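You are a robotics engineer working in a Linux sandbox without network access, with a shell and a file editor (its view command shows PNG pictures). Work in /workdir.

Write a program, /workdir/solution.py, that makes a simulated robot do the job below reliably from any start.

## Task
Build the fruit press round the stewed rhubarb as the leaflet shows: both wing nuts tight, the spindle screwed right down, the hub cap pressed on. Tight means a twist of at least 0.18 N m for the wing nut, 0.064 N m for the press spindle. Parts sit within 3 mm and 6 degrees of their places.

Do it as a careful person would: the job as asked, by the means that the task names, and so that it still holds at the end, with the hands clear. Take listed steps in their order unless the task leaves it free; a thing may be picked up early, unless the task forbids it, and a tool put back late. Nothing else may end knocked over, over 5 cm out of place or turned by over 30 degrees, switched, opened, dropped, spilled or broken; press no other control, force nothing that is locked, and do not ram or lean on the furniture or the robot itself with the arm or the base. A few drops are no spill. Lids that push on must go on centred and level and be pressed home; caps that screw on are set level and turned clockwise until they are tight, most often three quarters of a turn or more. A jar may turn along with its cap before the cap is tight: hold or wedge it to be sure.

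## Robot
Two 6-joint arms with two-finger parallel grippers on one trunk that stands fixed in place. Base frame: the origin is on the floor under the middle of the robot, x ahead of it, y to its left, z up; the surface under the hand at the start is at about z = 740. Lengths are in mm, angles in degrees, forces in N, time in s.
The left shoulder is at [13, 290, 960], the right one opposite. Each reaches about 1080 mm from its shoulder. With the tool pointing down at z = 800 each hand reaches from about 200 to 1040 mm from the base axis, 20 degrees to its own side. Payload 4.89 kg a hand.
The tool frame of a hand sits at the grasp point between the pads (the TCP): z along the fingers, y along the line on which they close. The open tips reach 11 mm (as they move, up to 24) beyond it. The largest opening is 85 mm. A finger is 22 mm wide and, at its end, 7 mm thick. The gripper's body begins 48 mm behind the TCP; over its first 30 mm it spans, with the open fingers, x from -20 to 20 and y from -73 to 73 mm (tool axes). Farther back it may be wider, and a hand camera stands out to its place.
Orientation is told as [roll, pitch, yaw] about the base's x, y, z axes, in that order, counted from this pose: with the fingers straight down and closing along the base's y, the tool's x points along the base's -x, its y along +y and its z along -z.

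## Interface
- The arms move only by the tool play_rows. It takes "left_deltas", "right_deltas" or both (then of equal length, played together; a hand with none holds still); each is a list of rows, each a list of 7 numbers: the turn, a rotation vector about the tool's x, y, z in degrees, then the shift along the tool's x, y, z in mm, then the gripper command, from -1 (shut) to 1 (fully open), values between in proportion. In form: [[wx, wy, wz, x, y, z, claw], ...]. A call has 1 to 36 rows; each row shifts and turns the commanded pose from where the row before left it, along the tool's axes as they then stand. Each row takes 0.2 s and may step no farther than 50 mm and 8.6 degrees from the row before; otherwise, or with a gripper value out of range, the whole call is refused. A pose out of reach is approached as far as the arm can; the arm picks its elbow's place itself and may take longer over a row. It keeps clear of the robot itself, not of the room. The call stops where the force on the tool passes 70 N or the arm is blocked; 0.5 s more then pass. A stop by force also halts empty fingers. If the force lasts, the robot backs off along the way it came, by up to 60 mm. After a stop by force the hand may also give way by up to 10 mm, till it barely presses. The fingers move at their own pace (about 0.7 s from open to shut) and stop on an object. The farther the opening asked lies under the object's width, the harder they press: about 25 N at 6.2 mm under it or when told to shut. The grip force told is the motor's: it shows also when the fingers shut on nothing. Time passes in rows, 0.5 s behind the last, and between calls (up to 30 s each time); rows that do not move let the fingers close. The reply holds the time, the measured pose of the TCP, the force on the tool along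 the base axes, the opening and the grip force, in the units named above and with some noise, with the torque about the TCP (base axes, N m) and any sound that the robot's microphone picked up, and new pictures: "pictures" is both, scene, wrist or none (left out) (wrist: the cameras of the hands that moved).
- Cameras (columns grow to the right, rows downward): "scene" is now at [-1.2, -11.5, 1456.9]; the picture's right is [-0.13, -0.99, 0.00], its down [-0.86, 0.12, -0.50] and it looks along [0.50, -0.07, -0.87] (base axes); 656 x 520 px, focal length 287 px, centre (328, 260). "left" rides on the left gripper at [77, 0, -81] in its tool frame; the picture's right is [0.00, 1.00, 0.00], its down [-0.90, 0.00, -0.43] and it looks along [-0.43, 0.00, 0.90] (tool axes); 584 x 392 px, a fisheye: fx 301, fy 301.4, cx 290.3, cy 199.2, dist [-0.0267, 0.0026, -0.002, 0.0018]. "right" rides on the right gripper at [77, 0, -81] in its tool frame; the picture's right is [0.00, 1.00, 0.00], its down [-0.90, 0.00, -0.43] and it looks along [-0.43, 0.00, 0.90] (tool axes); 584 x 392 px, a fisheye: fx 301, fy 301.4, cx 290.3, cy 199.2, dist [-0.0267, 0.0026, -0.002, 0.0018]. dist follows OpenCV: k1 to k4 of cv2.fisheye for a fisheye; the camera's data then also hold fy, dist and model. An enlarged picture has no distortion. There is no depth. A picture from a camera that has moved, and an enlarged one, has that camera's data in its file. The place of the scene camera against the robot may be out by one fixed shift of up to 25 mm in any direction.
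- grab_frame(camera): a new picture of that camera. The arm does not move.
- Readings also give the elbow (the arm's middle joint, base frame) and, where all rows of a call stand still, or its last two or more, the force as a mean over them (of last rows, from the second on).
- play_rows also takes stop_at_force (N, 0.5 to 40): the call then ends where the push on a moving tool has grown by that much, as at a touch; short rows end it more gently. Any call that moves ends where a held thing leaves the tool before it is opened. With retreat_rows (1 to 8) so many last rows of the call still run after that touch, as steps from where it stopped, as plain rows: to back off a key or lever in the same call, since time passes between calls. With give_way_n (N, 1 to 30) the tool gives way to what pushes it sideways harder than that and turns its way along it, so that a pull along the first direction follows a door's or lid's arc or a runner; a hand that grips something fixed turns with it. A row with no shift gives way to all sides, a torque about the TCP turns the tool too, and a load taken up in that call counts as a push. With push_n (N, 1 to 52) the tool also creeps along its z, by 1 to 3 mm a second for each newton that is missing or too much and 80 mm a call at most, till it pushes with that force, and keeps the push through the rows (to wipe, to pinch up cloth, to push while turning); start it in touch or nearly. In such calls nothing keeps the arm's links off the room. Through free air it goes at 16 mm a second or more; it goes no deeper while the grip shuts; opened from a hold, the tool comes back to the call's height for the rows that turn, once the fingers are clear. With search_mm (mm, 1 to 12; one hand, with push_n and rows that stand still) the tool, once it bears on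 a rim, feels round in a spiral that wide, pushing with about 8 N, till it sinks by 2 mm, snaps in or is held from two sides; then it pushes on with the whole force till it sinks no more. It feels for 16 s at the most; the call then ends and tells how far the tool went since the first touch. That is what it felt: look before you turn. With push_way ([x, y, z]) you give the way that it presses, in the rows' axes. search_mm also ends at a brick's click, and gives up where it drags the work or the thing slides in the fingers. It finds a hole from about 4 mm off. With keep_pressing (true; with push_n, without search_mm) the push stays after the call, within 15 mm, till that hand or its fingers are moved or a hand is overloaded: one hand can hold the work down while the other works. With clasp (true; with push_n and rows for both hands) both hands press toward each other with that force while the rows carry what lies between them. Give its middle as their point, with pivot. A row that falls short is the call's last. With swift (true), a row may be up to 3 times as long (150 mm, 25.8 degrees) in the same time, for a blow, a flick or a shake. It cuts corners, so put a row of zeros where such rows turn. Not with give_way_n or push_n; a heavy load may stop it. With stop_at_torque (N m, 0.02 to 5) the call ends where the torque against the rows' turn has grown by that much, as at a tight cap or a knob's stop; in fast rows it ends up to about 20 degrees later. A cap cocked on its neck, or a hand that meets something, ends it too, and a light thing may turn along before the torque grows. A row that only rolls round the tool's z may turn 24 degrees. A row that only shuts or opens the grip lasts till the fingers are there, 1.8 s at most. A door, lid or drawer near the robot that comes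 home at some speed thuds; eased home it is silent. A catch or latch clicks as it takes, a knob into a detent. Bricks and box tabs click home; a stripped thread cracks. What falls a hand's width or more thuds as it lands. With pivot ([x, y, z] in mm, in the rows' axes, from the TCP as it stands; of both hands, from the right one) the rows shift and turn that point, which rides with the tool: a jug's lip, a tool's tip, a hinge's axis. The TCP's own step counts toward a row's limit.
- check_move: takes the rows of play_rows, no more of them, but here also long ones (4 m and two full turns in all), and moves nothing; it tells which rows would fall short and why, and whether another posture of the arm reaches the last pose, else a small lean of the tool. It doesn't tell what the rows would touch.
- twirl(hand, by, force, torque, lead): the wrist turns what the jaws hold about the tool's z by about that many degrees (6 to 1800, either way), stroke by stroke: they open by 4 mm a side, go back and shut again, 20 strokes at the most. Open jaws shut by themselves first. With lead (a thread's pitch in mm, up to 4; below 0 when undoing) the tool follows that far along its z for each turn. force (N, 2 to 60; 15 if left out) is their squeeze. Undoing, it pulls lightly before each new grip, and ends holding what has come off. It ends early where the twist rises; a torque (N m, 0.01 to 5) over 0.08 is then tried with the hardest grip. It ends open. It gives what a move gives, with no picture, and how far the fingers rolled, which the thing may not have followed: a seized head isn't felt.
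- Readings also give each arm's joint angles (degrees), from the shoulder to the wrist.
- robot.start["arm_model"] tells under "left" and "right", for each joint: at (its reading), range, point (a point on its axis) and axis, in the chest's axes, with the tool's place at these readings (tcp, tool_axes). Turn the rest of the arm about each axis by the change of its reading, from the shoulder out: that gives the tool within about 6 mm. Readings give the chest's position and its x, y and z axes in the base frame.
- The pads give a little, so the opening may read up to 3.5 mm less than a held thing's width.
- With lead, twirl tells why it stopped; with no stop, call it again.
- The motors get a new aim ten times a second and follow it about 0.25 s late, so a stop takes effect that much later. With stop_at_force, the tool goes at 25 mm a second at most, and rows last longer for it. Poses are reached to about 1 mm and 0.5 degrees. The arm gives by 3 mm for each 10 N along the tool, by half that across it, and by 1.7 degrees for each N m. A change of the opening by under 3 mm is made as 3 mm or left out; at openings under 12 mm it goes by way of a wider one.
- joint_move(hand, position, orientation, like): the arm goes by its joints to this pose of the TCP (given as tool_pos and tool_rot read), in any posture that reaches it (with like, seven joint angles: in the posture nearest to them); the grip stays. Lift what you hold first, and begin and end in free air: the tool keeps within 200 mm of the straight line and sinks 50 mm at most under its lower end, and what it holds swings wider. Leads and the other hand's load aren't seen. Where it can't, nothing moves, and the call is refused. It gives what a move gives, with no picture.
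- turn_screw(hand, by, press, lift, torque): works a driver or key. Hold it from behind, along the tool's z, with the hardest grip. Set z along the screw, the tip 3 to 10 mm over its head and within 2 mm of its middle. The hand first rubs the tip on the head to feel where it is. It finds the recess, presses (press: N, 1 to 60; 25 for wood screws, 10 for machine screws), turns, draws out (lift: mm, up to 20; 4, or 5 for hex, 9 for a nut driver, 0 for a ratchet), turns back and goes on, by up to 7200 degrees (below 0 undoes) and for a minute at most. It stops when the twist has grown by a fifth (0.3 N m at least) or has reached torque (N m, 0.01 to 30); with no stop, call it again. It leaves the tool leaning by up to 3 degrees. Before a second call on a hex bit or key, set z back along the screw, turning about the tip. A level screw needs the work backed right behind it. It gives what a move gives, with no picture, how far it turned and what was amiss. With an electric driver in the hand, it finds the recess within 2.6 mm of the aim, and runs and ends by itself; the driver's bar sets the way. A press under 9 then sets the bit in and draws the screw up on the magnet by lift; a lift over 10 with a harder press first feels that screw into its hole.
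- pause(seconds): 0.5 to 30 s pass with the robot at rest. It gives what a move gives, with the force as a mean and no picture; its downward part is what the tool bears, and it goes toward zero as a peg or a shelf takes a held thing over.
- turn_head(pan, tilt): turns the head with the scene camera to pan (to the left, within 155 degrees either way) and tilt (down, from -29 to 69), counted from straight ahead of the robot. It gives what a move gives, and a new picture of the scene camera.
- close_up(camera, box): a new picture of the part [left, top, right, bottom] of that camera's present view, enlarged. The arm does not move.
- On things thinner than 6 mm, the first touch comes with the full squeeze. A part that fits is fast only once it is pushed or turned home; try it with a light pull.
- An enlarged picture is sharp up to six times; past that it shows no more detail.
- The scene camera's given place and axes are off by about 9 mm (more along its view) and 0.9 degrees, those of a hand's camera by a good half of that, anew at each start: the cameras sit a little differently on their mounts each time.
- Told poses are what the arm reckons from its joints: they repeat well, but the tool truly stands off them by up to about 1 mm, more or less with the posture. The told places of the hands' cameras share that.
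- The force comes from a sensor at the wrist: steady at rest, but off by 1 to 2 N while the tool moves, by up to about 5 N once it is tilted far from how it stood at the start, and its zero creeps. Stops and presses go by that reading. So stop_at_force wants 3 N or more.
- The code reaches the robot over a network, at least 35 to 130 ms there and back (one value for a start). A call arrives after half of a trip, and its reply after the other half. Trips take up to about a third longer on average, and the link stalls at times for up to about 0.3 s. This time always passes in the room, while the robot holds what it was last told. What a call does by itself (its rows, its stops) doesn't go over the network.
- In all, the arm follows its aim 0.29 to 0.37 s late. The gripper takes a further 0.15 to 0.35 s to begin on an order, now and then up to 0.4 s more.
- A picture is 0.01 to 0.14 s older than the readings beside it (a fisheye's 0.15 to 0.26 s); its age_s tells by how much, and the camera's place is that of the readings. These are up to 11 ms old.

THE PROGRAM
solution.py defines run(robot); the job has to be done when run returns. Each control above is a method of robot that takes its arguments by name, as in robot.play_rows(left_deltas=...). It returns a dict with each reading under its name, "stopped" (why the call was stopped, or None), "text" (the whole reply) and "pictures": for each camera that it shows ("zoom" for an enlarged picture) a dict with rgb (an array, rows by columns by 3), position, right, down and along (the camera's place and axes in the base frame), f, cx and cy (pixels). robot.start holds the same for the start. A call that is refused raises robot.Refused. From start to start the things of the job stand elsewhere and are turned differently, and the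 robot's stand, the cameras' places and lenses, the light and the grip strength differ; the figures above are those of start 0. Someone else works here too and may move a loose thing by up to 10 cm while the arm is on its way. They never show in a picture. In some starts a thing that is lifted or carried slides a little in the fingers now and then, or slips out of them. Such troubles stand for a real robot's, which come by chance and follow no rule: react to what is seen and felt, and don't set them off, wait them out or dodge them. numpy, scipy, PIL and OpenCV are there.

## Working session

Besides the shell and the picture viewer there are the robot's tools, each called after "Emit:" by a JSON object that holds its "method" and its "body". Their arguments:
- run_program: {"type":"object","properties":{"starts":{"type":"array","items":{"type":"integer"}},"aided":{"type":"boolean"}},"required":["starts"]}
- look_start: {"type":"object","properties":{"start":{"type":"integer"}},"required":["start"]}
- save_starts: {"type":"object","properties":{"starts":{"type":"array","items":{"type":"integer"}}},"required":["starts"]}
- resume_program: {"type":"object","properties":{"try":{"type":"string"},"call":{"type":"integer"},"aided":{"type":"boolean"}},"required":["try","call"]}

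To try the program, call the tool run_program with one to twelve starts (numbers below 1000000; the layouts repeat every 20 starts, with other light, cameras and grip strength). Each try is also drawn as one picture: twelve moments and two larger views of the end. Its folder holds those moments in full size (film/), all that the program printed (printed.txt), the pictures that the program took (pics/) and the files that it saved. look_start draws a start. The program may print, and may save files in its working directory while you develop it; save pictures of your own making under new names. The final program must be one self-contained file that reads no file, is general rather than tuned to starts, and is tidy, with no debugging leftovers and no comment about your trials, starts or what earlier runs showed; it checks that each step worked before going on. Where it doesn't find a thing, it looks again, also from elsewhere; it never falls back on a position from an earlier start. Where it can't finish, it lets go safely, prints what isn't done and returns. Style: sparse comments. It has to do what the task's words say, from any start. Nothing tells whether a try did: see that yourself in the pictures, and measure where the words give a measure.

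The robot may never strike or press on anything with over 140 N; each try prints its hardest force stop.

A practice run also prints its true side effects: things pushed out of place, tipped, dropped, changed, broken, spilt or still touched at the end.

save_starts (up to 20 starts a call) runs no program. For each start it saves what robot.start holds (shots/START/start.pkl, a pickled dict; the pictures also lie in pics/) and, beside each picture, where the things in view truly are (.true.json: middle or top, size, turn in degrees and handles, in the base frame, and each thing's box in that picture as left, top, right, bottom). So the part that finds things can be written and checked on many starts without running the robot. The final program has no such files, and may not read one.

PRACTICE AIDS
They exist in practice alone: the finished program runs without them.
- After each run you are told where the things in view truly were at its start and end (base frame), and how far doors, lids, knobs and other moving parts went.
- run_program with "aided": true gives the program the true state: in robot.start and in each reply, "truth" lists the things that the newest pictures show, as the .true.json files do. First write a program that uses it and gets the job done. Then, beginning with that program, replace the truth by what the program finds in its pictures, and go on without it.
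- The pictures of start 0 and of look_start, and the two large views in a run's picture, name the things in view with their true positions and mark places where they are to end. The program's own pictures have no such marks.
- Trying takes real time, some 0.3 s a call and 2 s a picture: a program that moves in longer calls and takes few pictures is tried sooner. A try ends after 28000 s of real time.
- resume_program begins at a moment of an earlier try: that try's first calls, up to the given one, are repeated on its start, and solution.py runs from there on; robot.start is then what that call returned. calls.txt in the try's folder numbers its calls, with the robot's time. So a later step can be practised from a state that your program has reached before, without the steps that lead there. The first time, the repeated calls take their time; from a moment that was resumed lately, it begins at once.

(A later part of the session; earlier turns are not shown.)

View /workdir/pics/a.png

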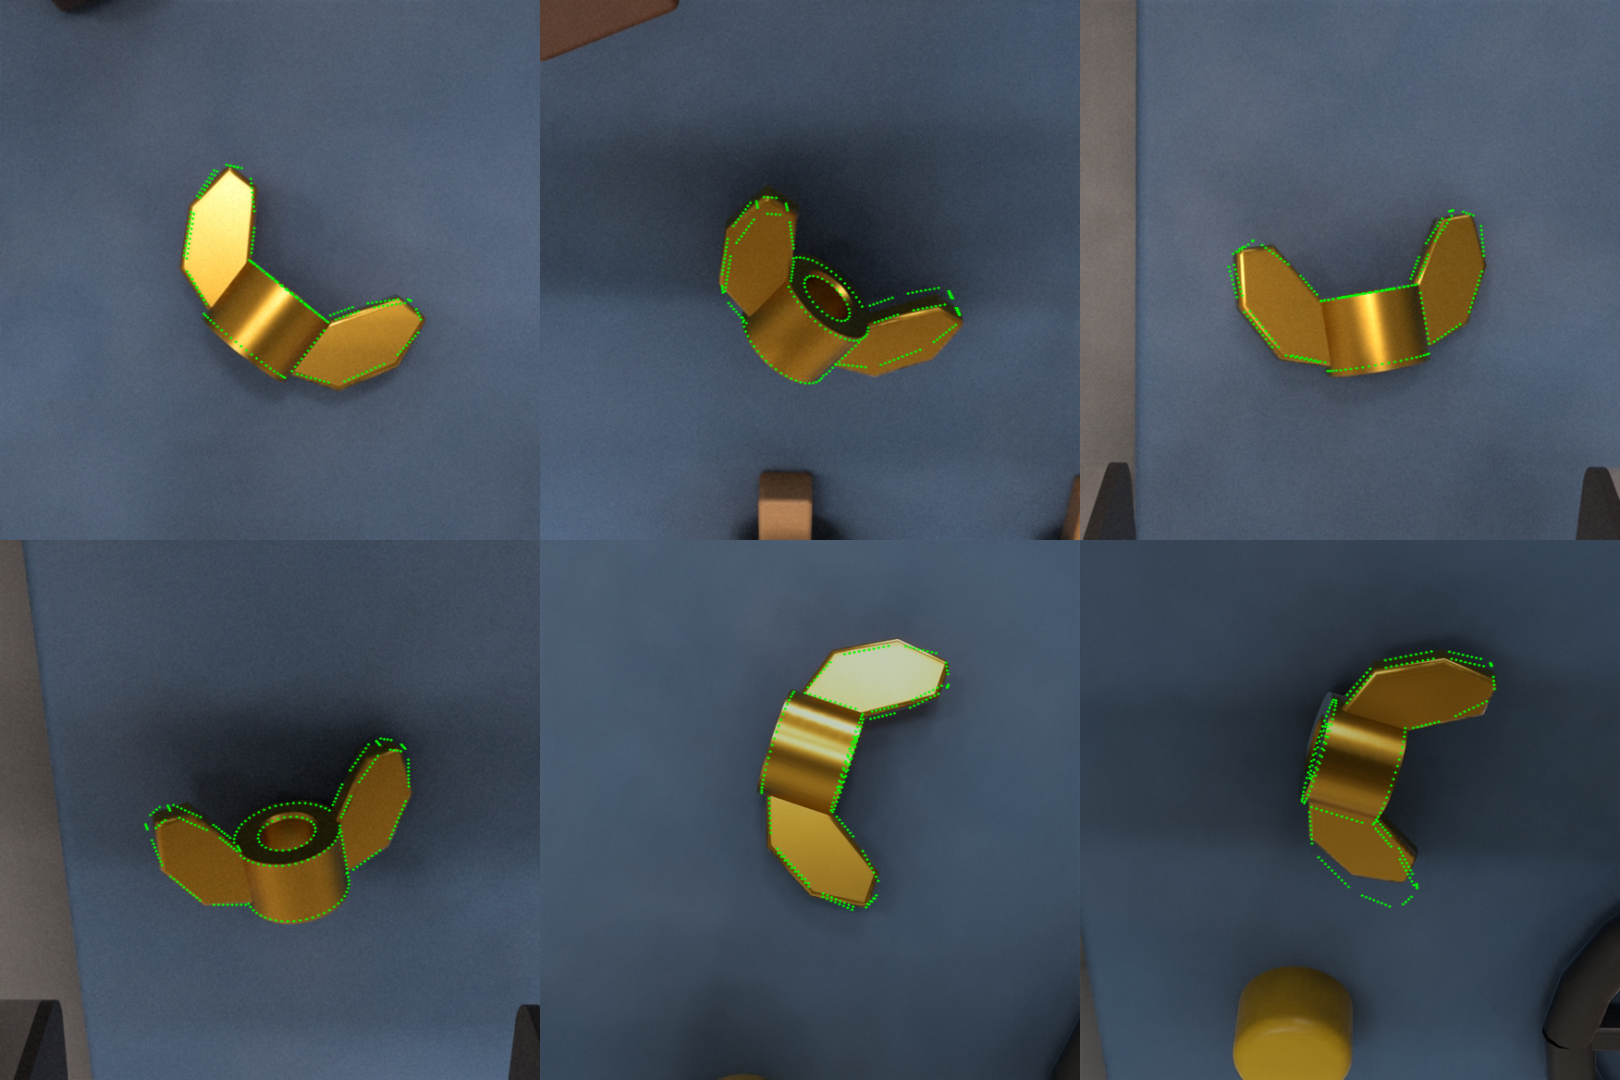

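```bash
cd /workdir && ls && cat src/10_geometry.py src/15_arm.py
```

```text
M0.pkl
dev.py
ds.py
mont.py
pics
runs
shots
solution.py
src
start0
t_body.py
t_c.py
t_c2.py
t_cal.py
t_cap.py
t_env.py
t_s.py
t_shape.py
t_shape2.py
t_shape3.py
t_truth.py
t_truth2.py
x1.py
x2.py
x3.py
x4.py
x5.py
x6.py
"""Builds the fruit press of the leaflet with two arms and their hand cameras."""
import itertools

import cv2
import numpy as np
from scipy.spatial.transform import Rotation

UP = np.array([0.0, 0.0, 1.0])
DOWN = np.diag([-1.0, 1.0, -1.0])


# ---------------------------------------------------------------- geometry

def rot(axis, degrees):
    axis = np.eye(3)['xyz'.index(axis)] if isinstance(axis, str) else unit(axis)
    x, y, z = axis
    k = np.array([[0, -z, y], [z, 0, -x], [-y, x, 0]])
    a = np.radians(degrees)
    return np.eye(3) + np.sin(a) * k + (1 - np.cos(a)) * k @ k


def unit(v):
    v = np.asarray(v, float)
    return v / np.maximum(np.linalg.norm(v, axis=-1, keepdims=True), 1e-12)


def pose(p=(0, 0, 0), R=None):
    T = np.eye(4)
    T[:3, 3] = p
    if R is not None:
        T[:3, :3] = R
    return T


def flat(x, y, z, yaw=0.0):
    return pose((x, y, z), rot('z', yaw))


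def inv(T):
    return pose(-T[:3, :3].T @ T[:3, 3], T[:3, :3].T)


def apply(T, P):
    return np.asarray(P, float) @ T[:3, :3].T + T[:3, 3]


def shifted(T, d):
    return pose(T[:3, 3] + d, T[:3, :3])


def rotvec(R):
    return Rotation.from_matrix(R).as_rotvec(degrees=True)


def from_rotvec(v):
    return rot(v, np.linalg.norm(v)) if np.any(v) else np.eye(3)


def angle_between(a, b):
    return np.degrees(np.arccos(np.clip(unit(a) @ unit(b), -1, 1)))


def wrap(a, period=360.0):
    return (a + period / 2) % period - period / 2


def heading(v):
    return np.degrees(np.arctan2(v[1], v[0]))


def yaw_of(T):
    return heading(T[:3, 0])


def tilt_of(T):
    return angle_between(T[:3, 2], UP)


def swing(a, b):
    """The smallest rotation that takes direction a to direction b."""
    axis = np.cross(a, b)
    return rot(axis, angle_between(a, b)) if np.linalg.norm(axis) > 1e-9 else np.eye(3)


def line_samples(a, b, spacing):
    length = np.linalg.norm(b - a)
    n = max(1, int(round(length / spacing)))
    inset = min(0.3, 1.0 / length)
    s = inset + (1 - 2 * inset) * (np.arange(n) + 0.5) / n
    return a + s[:, None] * (b - a), np.tile((b - a) / length, (n, 1))


class Prism:
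    """A convex polygon (anticlockwise, in x and y) drawn out from z0 to z1."""

    def __init__(self, polygon, z0, z1, at=None, drawn=True):
        at = np.eye(4) if at is None else at
        polygon = np.asarray(polygon, float)
        n = len(polygon)
        self.corners = apply(at, np.vstack([np.c_[polygon, np.full(n, z)] for z in (z0, z1)]))
        side = np.roll(polygon, -1, 0) - polygon
        normals = np.vstack([unit(np.c_[side[:, 1], -side[:, 0], np.zeros(n)]), -UP, UP])
        self.normals = normals @ at[:3, :3].T
        self.offsets = np.sum(self.normals * self.corners[list(range(n)) + [0, n]], 1)
        self.lines = [line for i in range(n) for line in (
            (i, (i + 1) % n, i, n), (n + i, n + (i + 1) % n, i, n + 1), (i, n + i, i, (i - 1) % n))]
        self.drawn = drawn

    def distance(self, P):
        return (P @ self.normals.T - self.offsets).max(-1)

    def crossed(self, P, eye):
        height = P @ self.normals.T - self.offsets + 0.2
        rate = (eye - P) @ self.normals.T
        t = -height / np.where(np.abs(rate) < 1e-9, 1e-9, rate)
        return np.where(rate < 0, t, 0).max(1).clip(0) < np.where(rate >= 0, t, 1).min(1).clip(None, 1)

    def edges(self, eye, spacing):
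        facing = self.normals @ eye > self.offsets
        for a, b, f, g in self.lines:
            sharp = self.normals[f] @ self.normals[g] < 0.5
            if facing[f] != facing[g] or (facing[f] and sharp):
                yield line_samples(self.corners[a], self.corners[b], spacing)


def box(x, y, z0, z1, at=None, drawn=True):
    return Prism([(x[0], y[0]), (x[1], y[0]), (x[1], y[1]), (x[0], y[1])], z0, z1, at, drawn)


class Tube:
    """A cylinder along z, with or without a bore; marks are further (radius, z) circles on it."""

    def __init__(self, radius, z0, z1, bore=0.0, xy=(0, 0), marks=(), drawn=True):
        self.radius, self.bore, self.z0, self.z1 = radius, bore, z0, z1
        self.origin = np.array([*xy, 0.0])
        self.circles = [(r, z) for r in (radius, bore) if r for z in (z0, z1)] + list(marks)
        a = np.arange(16) * np.pi / 8
        ring = radius * np.c_[np.cos(a), np.sin(a)]
        self.corners = np.vstack([np.c_[ring, np.full(16, z)] for z in (z0, z1)]) + self.origin
        self.drawn = drawn

    def distance(self, P):
        r = np.linalg.norm((P - self.origin)[..., :2], axis=-1)
        across = np.maximum(r - self.radius, self.bore - r if self.bore else -np.inf)
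        along = np.maximum(self.z0 - P[..., 2], P[..., 2] - self.z1)
        return np.hypot(across.clip(0), along.clip(0)) + np.maximum(across, along).clip(None, 0)

    def crossed(self, P, eye):
        ray, P = eye - P, P - self.origin
        a = np.sum(ray[:, :2] ** 2, 1) + 1e-9
        b = np.sum(ray[:, :2] * P[:, :2], 1) / a

        def within(radius):
            half = np.sqrt((b * b - (np.sum(P[:, :2] ** 2, 1) - radius ** 2) / a).clip(0))
            return -b - half, -b + half

        rise = np.where(np.abs(ray[:, 2]) < 1e-9, 1e-9, ray[:, 2])
        ends = np.sort([(self.z0 + 0.2 - P[:, 2]) / rise, (self.z1 - 0.2 - P[:, 2]) / rise], 0)
        enter, leave = within(self.radius - 0.2)
        enter, leave = np.maximum(enter, ends[0]).clip(0), np.minimum(leave, ends[1]).clip(None, 1)
        if not self.bore:
            return enter < leave
        hollow = within(self.bore + 0.2)
        return (enter < leave) & ((enter < hollow[0]) | (leave > hollow[1]))

    def edges(self, eye, spacing):
        for radius, z in self.circles:
            yield circle_samples(self.origin + z * UP, radius, spacing)
        eye = eye - self.origin
        reach = np.hypot(eye[0], eye[1])
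        if reach > self.radius + 1 and self.z1 - self.z0 > 3:
            for sign in (-1, 1):
                a = np.arctan2(eye[1], eye[0]) + sign * np.arccos(self.radius / reach)
                foot = self.origin + self.radius * np.array([np.cos(a), np.sin(a), 0])
                yield line_samples(foot + self.z0 * UP, foot + self.z1 * UP, spacing)


def circle_samples(centre, radius, spacing):
    n = max(16, int(2 * np.pi * radius / spacing))
    a = 2 * np.pi * np.arange(n) / n
    c, s, o = np.cos(a), np.sin(a), np.zeros(n)
    return centre + radius * np.c_[c, s, o], np.c_[-s, c, o]


class Shape:
    """Solids, and circles (x, y, z, radius) that show on them."""

    def __init__(self, solids, circles=(), spacing=1.5):
        self.solids, self.circles, self.spacing = solids, circles, spacing
        self.corners = np.vstack([s.corners for s in solids])
        self.middle = (self.corners.min(0) + self.corners.max(0)) / 2
        self.reach = np.linalg.norm(self.corners - self.middle, axis=1).max()

    def distance(self, P):
        return np.min([s.distance(P) for s in self.solids], 0)

    def hides(self, P, eye):
        ray = unit(eye - P)
        near = np.linalg.norm(np.cross(self.middle - P, ray), axis=1) < self.reach
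        hidden = np.zeros(len(P), bool)
        if near.any():
            hidden[near] = np.any([s.crossed(P[near], eye) for s in self.solids], 0)
        return hidden

    def edges(self, eye):
        """Points and tangents of the edges that an eye sees."""
        found = [e for s in self.solids if s.drawn for e in s.edges(eye, self.spacing)]
        found += [circle_samples(np.array(c[:3], float), c[3], self.spacing) for c in self.circles]
        P, tangent = np.vstack([e[0] for e in found]), np.vstack([e[1] for e in found])
        seen = ~self.hides(P, eye)
        return P[seen], tangent[seen]


# ---------------------------------------------------------------- the arms' build

SIDE = {'left': 1, 'right': -1}
LENS = np.array([77.0, 0.0, -81.0])
GAZE = np.array([-0.4307, 0.0, 0.9024])
UPPER_ARM, FOREARM, WRIST_OFFSET, WRIST_LINK, TOOL_LENGTH = 425.0, 392.0, 134.0, 100.0, 242.0
JOINT_RANGE = np.array([[-170, 170], [-95, 112], [2, 164], [-66, 273], [25, 155], [-175, 175]])


def arm_base(hand):
    return np.array([60.0, 420.0 * SIDE[hand], 960.0])


def solve_arm(hand, T):
    """Joint angles and link points for tool poses (n, 4, 4); nan where they are out of reach."""
    s, base = SIDE[hand], arm_base(hand)
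    x, z = T[:, :3, 0], T[:, :3, 2]
    wrist = T[:, :3, 3] - TOOL_LENGTH * z
    d = wrist - base
    with np.errstate(invalid='ignore'):
        pan = np.arctan2(d[:, 1], d[:, 0]) + s * np.arcsin(WRIST_OFFSET / np.hypot(d[:, 0], d[:, 1]))
        ahead = np.c_[np.cos(pan), np.sin(pan), 0 * pan]
        across = np.c_[-np.sin(pan), np.cos(pan), 0 * pan]
        link = unit(np.cross(z, across))
        knuckle = wrist - WRIST_LINK * link
        out, up = np.sum((knuckle - base) * ahead, 1), knuckle[:, 2] - base[2]
        bend = np.arccos((out ** 2 + up ** 2 - UPPER_ARM ** 2 - FOREARM ** 2) / (2 * UPPER_ARM * FOREARM))
    lift = np.arctan2(out, up) - np.arctan2(FOREARM * np.sin(bend), UPPER_ARM + FOREARM * np.cos(bend))
    droop = np.arctan2(-link[:, 2], np.sum(link * ahead, 1))
    sway = np.pi / 2 + s * np.arcsin(np.sum(z * across, 1).clip(-1, 1))
    roll = -s * np.arctan2(np.sum(np.cross(-link, x) * z, 1), -np.sum(link * x, 1))
    q = np.degrees(np.c_[-s * pan, lift, bend, lift + bend - droop, sway, roll])
    elbow = base + UPPER_ARM * (np.sin(lift)[:, None] * ahead + np.cos(lift)[:, None] * UP)
    inward = -s * WRIST_OFFSET * across
    points = dict(shoulder=base + inward, upper_elbow=elbow + inward, elbow=elbow,
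                  forearm_end=knuckle - inward, knuckle=knuckle, wrist=wrist, flange=wrist + 150 * z)
    return q, points


def tool_turn(hand, q):
    """The tool's orientation at these joint angles."""
    s = SIDE[hand]
    return (rot('z', -s * q[0]) @ rot('y', q[1] + q[2] - q[3]) @ rot('x', s * (q[4] - 90))
            @ rot('z', s * q[5]) @ DOWN)


def segment_distance(P, a, b):
    ab = b - a
    t = (np.sum((P - a) * ab, -1) / np.sum(ab * ab, -1)).clip(0, 1)
    return np.linalg.norm(P - a - t[..., None] * ab, axis=-1)
```

```bash
cd /workdir && cat src/20_parts.py src/30_vision.py
```

```text
# ---------------------------------------------------------------- the parts, as measured on the kit

PLATE_TOP, PAN_FLOOR, RHUBARB, SHOULDER, STUD_TOP = 24.0, 28.0, 73.0, 126.0, 181.5
POST, BLOCK_OFFSET, MAT = 100.0, 20.0, 9.0
LYING = rot('x', 90)
FLIPPED = rot('x', 180)
UPRIGHT = np.eye(3)


def arc(radius, angles):
    return radius * np.c_[np.cos(np.radians(angles)), np.sin(np.radians(angles))]


def spun(degrees):
    return pose(R=rot('z', degrees))


class Kind:
    """A sort of part. period: its symmetry about z (0 if round); rests: how it may lie."""

    def __init__(self, name, colour, shape, period=0, rests=(UPRIGHT,), reversible=False):
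        self.name, self.colour, self.shape = name, colour, shape
        self.period, self.rests, self.reversible = period, rests, reversible

    def resting(self, R, xy, ground):
        """The pose with this orientation, its middle over xy and its lowest point on the ground."""
        middle = R @ self.shape.middle
        return pose((*(xy - middle[:2]), ground - (self.shape.corners @ R[2]).min()), R)


WING = [(8, 1), (15.5, 4), (20.3, 12.5), (21, 20), (17, 22), (11.5, 16.5), (8, 11)]

BASE = Kind('base', 'red', Shape(
    [box((-120, 120), (-85, 85), 3, 19.5), box((-115, 115), (-80, 80), 0, PLATE_TOP, drawn=False)]
    + [tube for x in (-POST, POST) for tube in (
        Tube(12, PLATE_TOP, 28.7, xy=(x, 0), drawn=False), Tube(7.5, 19, 122, xy=(x, 0)),
        Tube(8, 120, 125.6, xy=(x, 0), drawn=False),
        Tube(3.8, 125, 179.3, xy=(x, 0)))],
    [(x, 0, z, r) for x in (-POST, POST) for z, r in ((28.7, 12), (125.6, 8))], 2.5), 180)
STAND = Kind('spindle stand', 'wood', Shape([box((-20, 20), (-20, 20), 0, 32)], [(0, 0, 32, 7.7)]), 90)
REST = Kind('washer rest', 'wood', Shape([box((-22, 22), (-5, 5), 0, 8)]), 180)
PAN = Kind('juice pan', 'steel', Shape(
    [Tube(74.3, 0, 24, 71), Tube(71, 0, 4, drawn=False)]
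    + [box((56.5, 61), (-3, 3), 4, 10, spun(a)) for a in range(0, 360, 60)], spacing=2), 60)
BASKET = Kind('basket', 'wood', Shape(
    [box((48.5, 55.2), (-6.7, 6.7), 0, 75, spun(a)) for a in range(0, 360, 20)]
    + [Tube(48.5, 0, 45, drawn=False)], spacing=4), 20)
BOARD = Kind('half-round board', 'wood', Shape(
    [Prism(arc(46, np.linspace(1.3, 178.7, 13)), 0, 12), box((-32.7, 32.7), (13, 27), 12, 31)], spacing=2), 360)
BLOCK = Kind('pressing block', 'brown', Shape([box((-40, 40), (-10, 10), 0, 20)]), 180)
PAD = Kind('pressure pad', 'black', Shape([Tube(29, 0, 14, marks=[(8, 14)])]))
COLLAR = Kind('spacer collar', 'black', Shape([Tube(11, 0, 24, 5)], spacing=1), 0, (UPRIGHT, LYING), True)
BEAM = Kind('cross beam', 'red', Shape(
    [box((-118, 118), (-17, 17), 0, 20)],
    [(0, 0, 20, 13), (0, 0, 20, 7), (POST, 0, 20, 4.7), (-POST, 0, 20, 4.7)], 2), 180)
WASHER = Kind('washer', 'steel', Shape([Tube(12, 0, 3, 4.7)], spacing=1), reversible=True)
NUT = Kind('wing nut', 'brass', Shape(
    [Tube(8.5, 0, 11, 4.6)] + [Prism(WING, -2, 2, pose(R=rot('z', a) @ LYING)) for a in (0, 180)], spacing=1),
    180, (UPRIGHT, LYING @ rot('z', 17), LYING @ rot('z', -17)))
SPINDLE = Kind('spindle', 'steel', Shape(
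    [Tube(3.5, 0, 14), Tube(6.3, 14, 48), Tube(15, 48, 64), Tube(4.3, 64, 96)]), 0, (LYING,))
WHEEL = Kind('hand wheel', 'black', Shape(
    [Tube(13, 0, 22.4, 5.3), Tube(44.5, 2, 6, 35.5)]
    + [box((13, 35.5), (-3, 3), 2, 6, spun(a)) for a in range(0, 360, 60)]), 60)
CAP = Kind('hub cap', 'yellow', Shape([Tube(11, 0, 14)], spacing=1))


class Thing:
    def __init__(self, kind, T):
        self.kind, self.T = kind, T

    @property
    def middle(self):
        return apply(self.T, self.kind.shape.middle)

    @property
    def top(self):
        return apply(self.T, self.kind.shape.corners)[:, 2].max()


def reach_of_tips(opening):
    """How far the finger tips stand beyond the TCP: they swing forward as they shut."""
    return np.sqrt(57.5 ** 2 - (opening / 2 - 5.5) ** 2) - 33


def finger_outline(opening):
    """One finger as convex polygons in the tool's y and z, each with its half width."""
    y, z = opening / 2, reach_of_tips(opening)
    knuckle = (55 + opening / 12, -63 - opening / 3.5)
    return [([(y, z), (y, z - 38), (y + 7, z - 38), (y + 7, z)], 11),
            ([(y + 7, z - 18), (y + 7, z - 50), (y + 32, z - 52), (y + 14, z - 34)], 13.5),
            ([(y + 2, z - 40), (6, -80), (knuckle[0] + 7, knuckle[1] - 8), (knuckle[0] + 7, knuckle[1] + 4),
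              (y + 32, z - 48)], 19.5)]


def fingers(opening):
    side_view = np.array([[0.0, 0, 1], [1, 0, 0], [0, 1, 0]])
    solids = [Prism(polygon, -half, half, pose(R=rot('z', a) @ side_view))
              for a in (0, 180) for polygon, half in finger_outline(opening)]
    return Shape(solids + [box((-20, 20), (-30, 30), -80, -48), Tube(38, -150, -70)])


# ---------------------------------------------------------------- seeing

class View:
    """A picture of a hand camera. The mount correction of its arm applies on every use."""

    def __init__(self, picture, tool, mount, blockers=()):
        self.rgb = picture['rgb']
        self.image = cv2.GaussianBlur(self.rgb.astype(np.float32), (0, 0), 0.9)
        self.tool, self.mount, self.blockers = tool, mount, list(blockers)
        u, _, vt = np.linalg.svd(np.c_[picture['right'], picture['down'], picture['along']])
        self.in_tool = inv(tool) @ pose(picture['position'], u @ vt)
        self.f = np.array([picture['f'], picture.get('fy', picture['f'])])
        self.centre = np.array([picture['cx'], picture['cy']]) - 0.5
        self.dist = picture['dist'] if picture.get('model') == 'fisheye' else None
        self.size = np.array(self.rgb.shape[1::-1])

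    @property
    def frame(self):
        return self.tool @ self.mount @ self.in_tool

    @property
    def eye(self):
        return self.frame[:3, 3]

    def project(self, P):
        c = apply(inv(self.frame), P)
        if self.dist is None:
            return self.centre + self.f * c[..., :2] / c[..., 2:].clip(1e-3)
        r = np.linalg.norm(c[..., :2], axis=-1, keepdims=True).clip(1e-9)
        theta = np.arctan2(r, c[..., 2:])
        bent = theta * (1 + sum(k * theta ** (2 * i + 2) for i, k in enumerate(self.dist)))
        return self.centre + self.f * c[..., :2] / r * bent

    def scale(self, p):
        """Pixels to a millimetre at the point p."""
        return self.f[0] / np.linalg.norm(p - self.eye)

    def shows(self, P, margin=3):
        uv = self.project(P)
        seen = np.all((uv > margin) & (uv < self.size - 1 - margin), 1)
        for shape, T in self.blockers:
            back = inv(T)
            seen &= ~shape.hides(apply(back, P), apply(back, self.eye))
        return seen

    def sample(self, uv, image=None):
        uv = np.asarray(uv, np.float32)
        grid = uv if uv.ndim == 3 else uv[None]
        image = self.image if image is None else image
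        out = cv2.remap(image, grid[..., 0], grid[..., 1], cv2.INTER_LINEAR, borderMode=cv2.BORDER_REPLICATE)
        return out if uv.ndim == 3 else out[0]

    def outline(self, shape, T):
        """Visible edge points, their pixels, normals, and the pixels moved along these for each mm."""
        P, tangent = shape.edges(apply(inv(T), self.eye))
        P, tangent = apply(T, P), tangent @ T[:3, :3].T
        uv = self.project(P)
        slope = np.stack([self.project(P + 0.1 * e) - uv for e in np.eye(3)], -1) / 0.1
        along = np.einsum('nij,nj->ni', slope, tangent)
        keep = self.shows(P) & (np.linalg.norm(along, axis=1) > 0.25 * self.scale(T[:3, 3]))
        normal = unit(along[keep][:, ::-1] * [1, -1])
        return P[keep], uv[keep], normal, slope[keep]

    def edge_offsets(self, uv, normal, reach):
        """How far along each normal the likeliest edge lies, and how clear it is (0 to 1)."""
        step = max(1.0, reach / 10)
        n = int(np.ceil(reach / step)) + 2
        s = np.arange(-n, n + 1) * step
        along = normal[:, ::-1] * [1, -1]
        line = uv[:, None] + s[None, :, None] * normal[:, None]
        profile = np.mean([self.sample(line + k * along[:, None]) for k in (-3, -1.5, 0, 1.5, 3)], 0)
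        level = profile.mean(2)
        rise = np.linalg.norm(profile[:, 2:] - profile[:, :-2], axis=2) / (level[:, 1:-1] + 40)
        left, mid, right = rise[:, :-2], rise[:, 1:-1], rise[:, 2:]
        clear = ((mid - 0.025) / (mid + 0.06)).clip(0) * (mid >= left) * (mid > right)
        best = np.argmax(clear * np.exp(-0.5 * (s[2:-2] / (0.7 * reach)) ** 2), 1)
        i = np.arange(len(uv))
        a, b, c = left[i, best], mid[i, best], right[i, best]
        between = (0.5 * (a - c) / np.minimum(a - 2 * b + c, -1e-9)).clip(-0.5, 0.5)
        return s[2:-2][best] + step * between, clear[i, best]


def nudged(T, d, centre):
    """T shifted by d[:3] and turned by d[3:] (radians) about a centre."""
    R = from_rotvec(np.degrees(d[3:]))
    return pose(centre + d[:3] + R @ (T[:3, 3] - centre), R @ T[:3, :3])


def edge_terms(view, shape, T, reach):
    """Edge points, mm of edge shift for each mm of their motion, the shifts seen, and weights."""
    P, uv, normal, slope = view.outline(shape, T)
    if len(P) == 0:
        return np.zeros((0, 3)), np.zeros((0, 3)), np.zeros(0), np.zeros(0)
    scale = view.scale(apply(T, shape.middle))
    offset, clear = view.edge_offsets(uv, normal, max(2.0, reach * scale))
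    return P, np.einsum('ni,nij->nj', normal, slope) / scale, offset / scale, clear


def robust_step(J, miss, weight, stiffness, strain, reach):
    """Least squares with Cauchy weights, under springs that are already strained."""
    d = np.zeros(J.shape[1])
    for k in range(5):
        width = reach * (0.6, 0.4, 0.3, 0.25, 0.25)[k]
        w = weight / (1 + ((miss - J @ d) / width) ** 2)
        d = np.linalg.solve(J.T @ (J * w[:, None]) + stiffness, J.T @ (w * miss) - stiffness @ strain)
    return d


def fit(views, shape, T, slack, reaches=(2.5, 1.6, 1.0, 0.7), axes=np.eye(3), anchor=None):
    """Refines a pose on the edges. slack: how far it may shift (mm) and turn (degrees) on the axes."""
    anchor = T if anchor is None else anchor
    frame = np.kron(np.eye(2), axes)
    stiffness = frame @ np.diag(np.r_[slack[:3], np.radians(slack[3:])] ** -2.0) @ frame.T
    for reach in reaches:
        centre = apply(T, shape.middle)
        P, pull, miss, weight = map(np.concatenate, zip(*[edge_terms(v, shape, T, reach) for v in views]))
        strain = np.r_[centre - apply(anchor, shape.middle), np.radians(rotvec(T[:3, :3] @ anchor[:3, :3].T))]
        J = np.c_[pull, np.cross(P - centre, pull)]
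        T = nudged(T, robust_step(J, miss, weight, stiffness, strain, reach), centre)
    return T, support(views, shape, T)


def support(views, shape, T, within=0.5):
    """The share of the visible edges that the pictures bear out."""
    hits = []
    for view in views:
        near = max(within, 1.0 / view.scale(T[:3, 3]))
        _, _, miss, clear = edge_terms(view, shape, T, near * 1.3)
        hits.append((np.abs(miss) < near) * (clear * 3).clip(0, 1))
    hits = np.concatenate(hits)
    return hits.sum() / max(len(hits), 25)


def search(view, shape, poses, shifts, blur):
    """The best of the poses under each of the shifts (rows of mm), by the edges met; blur in mm."""
    sigma = max(1.0, blur * view.scale(poses[0][:3, 3]))
    image = cv2.GaussianBlur(view.image, (0, 0), sigma)
    gain = sigma / (image.mean(2, keepdims=True) + 40) / 8
    gx, gy = cv2.Sobel(image, -1, 1, 0) * gain, cv2.Sobel(image, -1, 0, 1) * gain
    tensor = np.dstack([(gx * gx).sum(2), 2 * (gx * gy).sum(2), (gy * gy).sum(2)])
    found = []
    for T in poses:
        _, uv, normal, slope = (a[::max(1, len(a) // 250)] for a in view.outline(shape, T))
        if len(uv) < 10:
            continue
        t = view.sample(uv[None] + np.einsum('nij,sj->sni', slope, shifts), tensor)
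        nx, ny = normal.T
        across = t[..., 0] * nx * nx + t[..., 1] * nx * ny + t[..., 2] * ny * ny
        strength = np.sqrt((2.5 * across - 1.5 * (t[..., 0] + t[..., 2])).clip(0))
        score = (strength / (strength + 0.04)).mean(1)
        found.append((score.max(), shifted(T, shifts[score.argmax()])))
    return sorted(found, key=lambda f: -f[0])


def grid(reach, step, a=(1, 0, 0), b=(0, 1, 0)):
    s = np.arange(-reach, reach + 1e-6, step)
    return np.array([i * np.asarray(a, float) + j * np.asarray(b, float) for i in s for j in s])


def calibrate(mount, sights, reaches=(2.5, 1.6, 1.0, 0.7, 0.6)):
    """Fits a camera's mount, in place, together with the level things [shape, pose, views] it saw."""
    n = len(sights)
    slack = np.r_[np.tile([50, 50, 20, 0.002, 0.002, 1], n), [6, 6, 6], [0.012] * 3]
    for reach in reaches:
        rows = []
        for i, (shape, T, views) in enumerate(sights):
            for view in views:
                P, pull, miss, weight = edge_terms(view, shape, T, reach)
                J = np.zeros((len(P), 6 * n + 6))
                J[:, 6 * i:6 * i + 6] = np.c_[pull, np.cross(P - T[:3, 3], pull)]
                local, lever = pull @ view.tool[:3, :3], apply(inv(view.tool), P) - LENS
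                J[:, -6:] = -np.c_[local, np.cross(lever, local)]
                rows.append((J, miss, weight))
        strain = np.zeros(6 * n + 6)
        strain[-6:] = np.r_[apply(mount, LENS) - LENS, np.radians(rotvec(mount[:3, :3]))]
        for i, (_, T, _) in enumerate(sights):
            strain[6 * i + 3:6 * i + 6] = np.cross(UP, T[:3, 2])
        d = robust_step(*map(np.concatenate, zip(*rows)), np.diag(slack ** -2.0), strain, reach)
        mount[:] = nudged(mount, d[-6:], LENS)
        for i, sight in enumerate(sights):
            sight[1] = nudged(sight[1], d[6 * i:6 * i + 6], sight[1][:3, 3])
```

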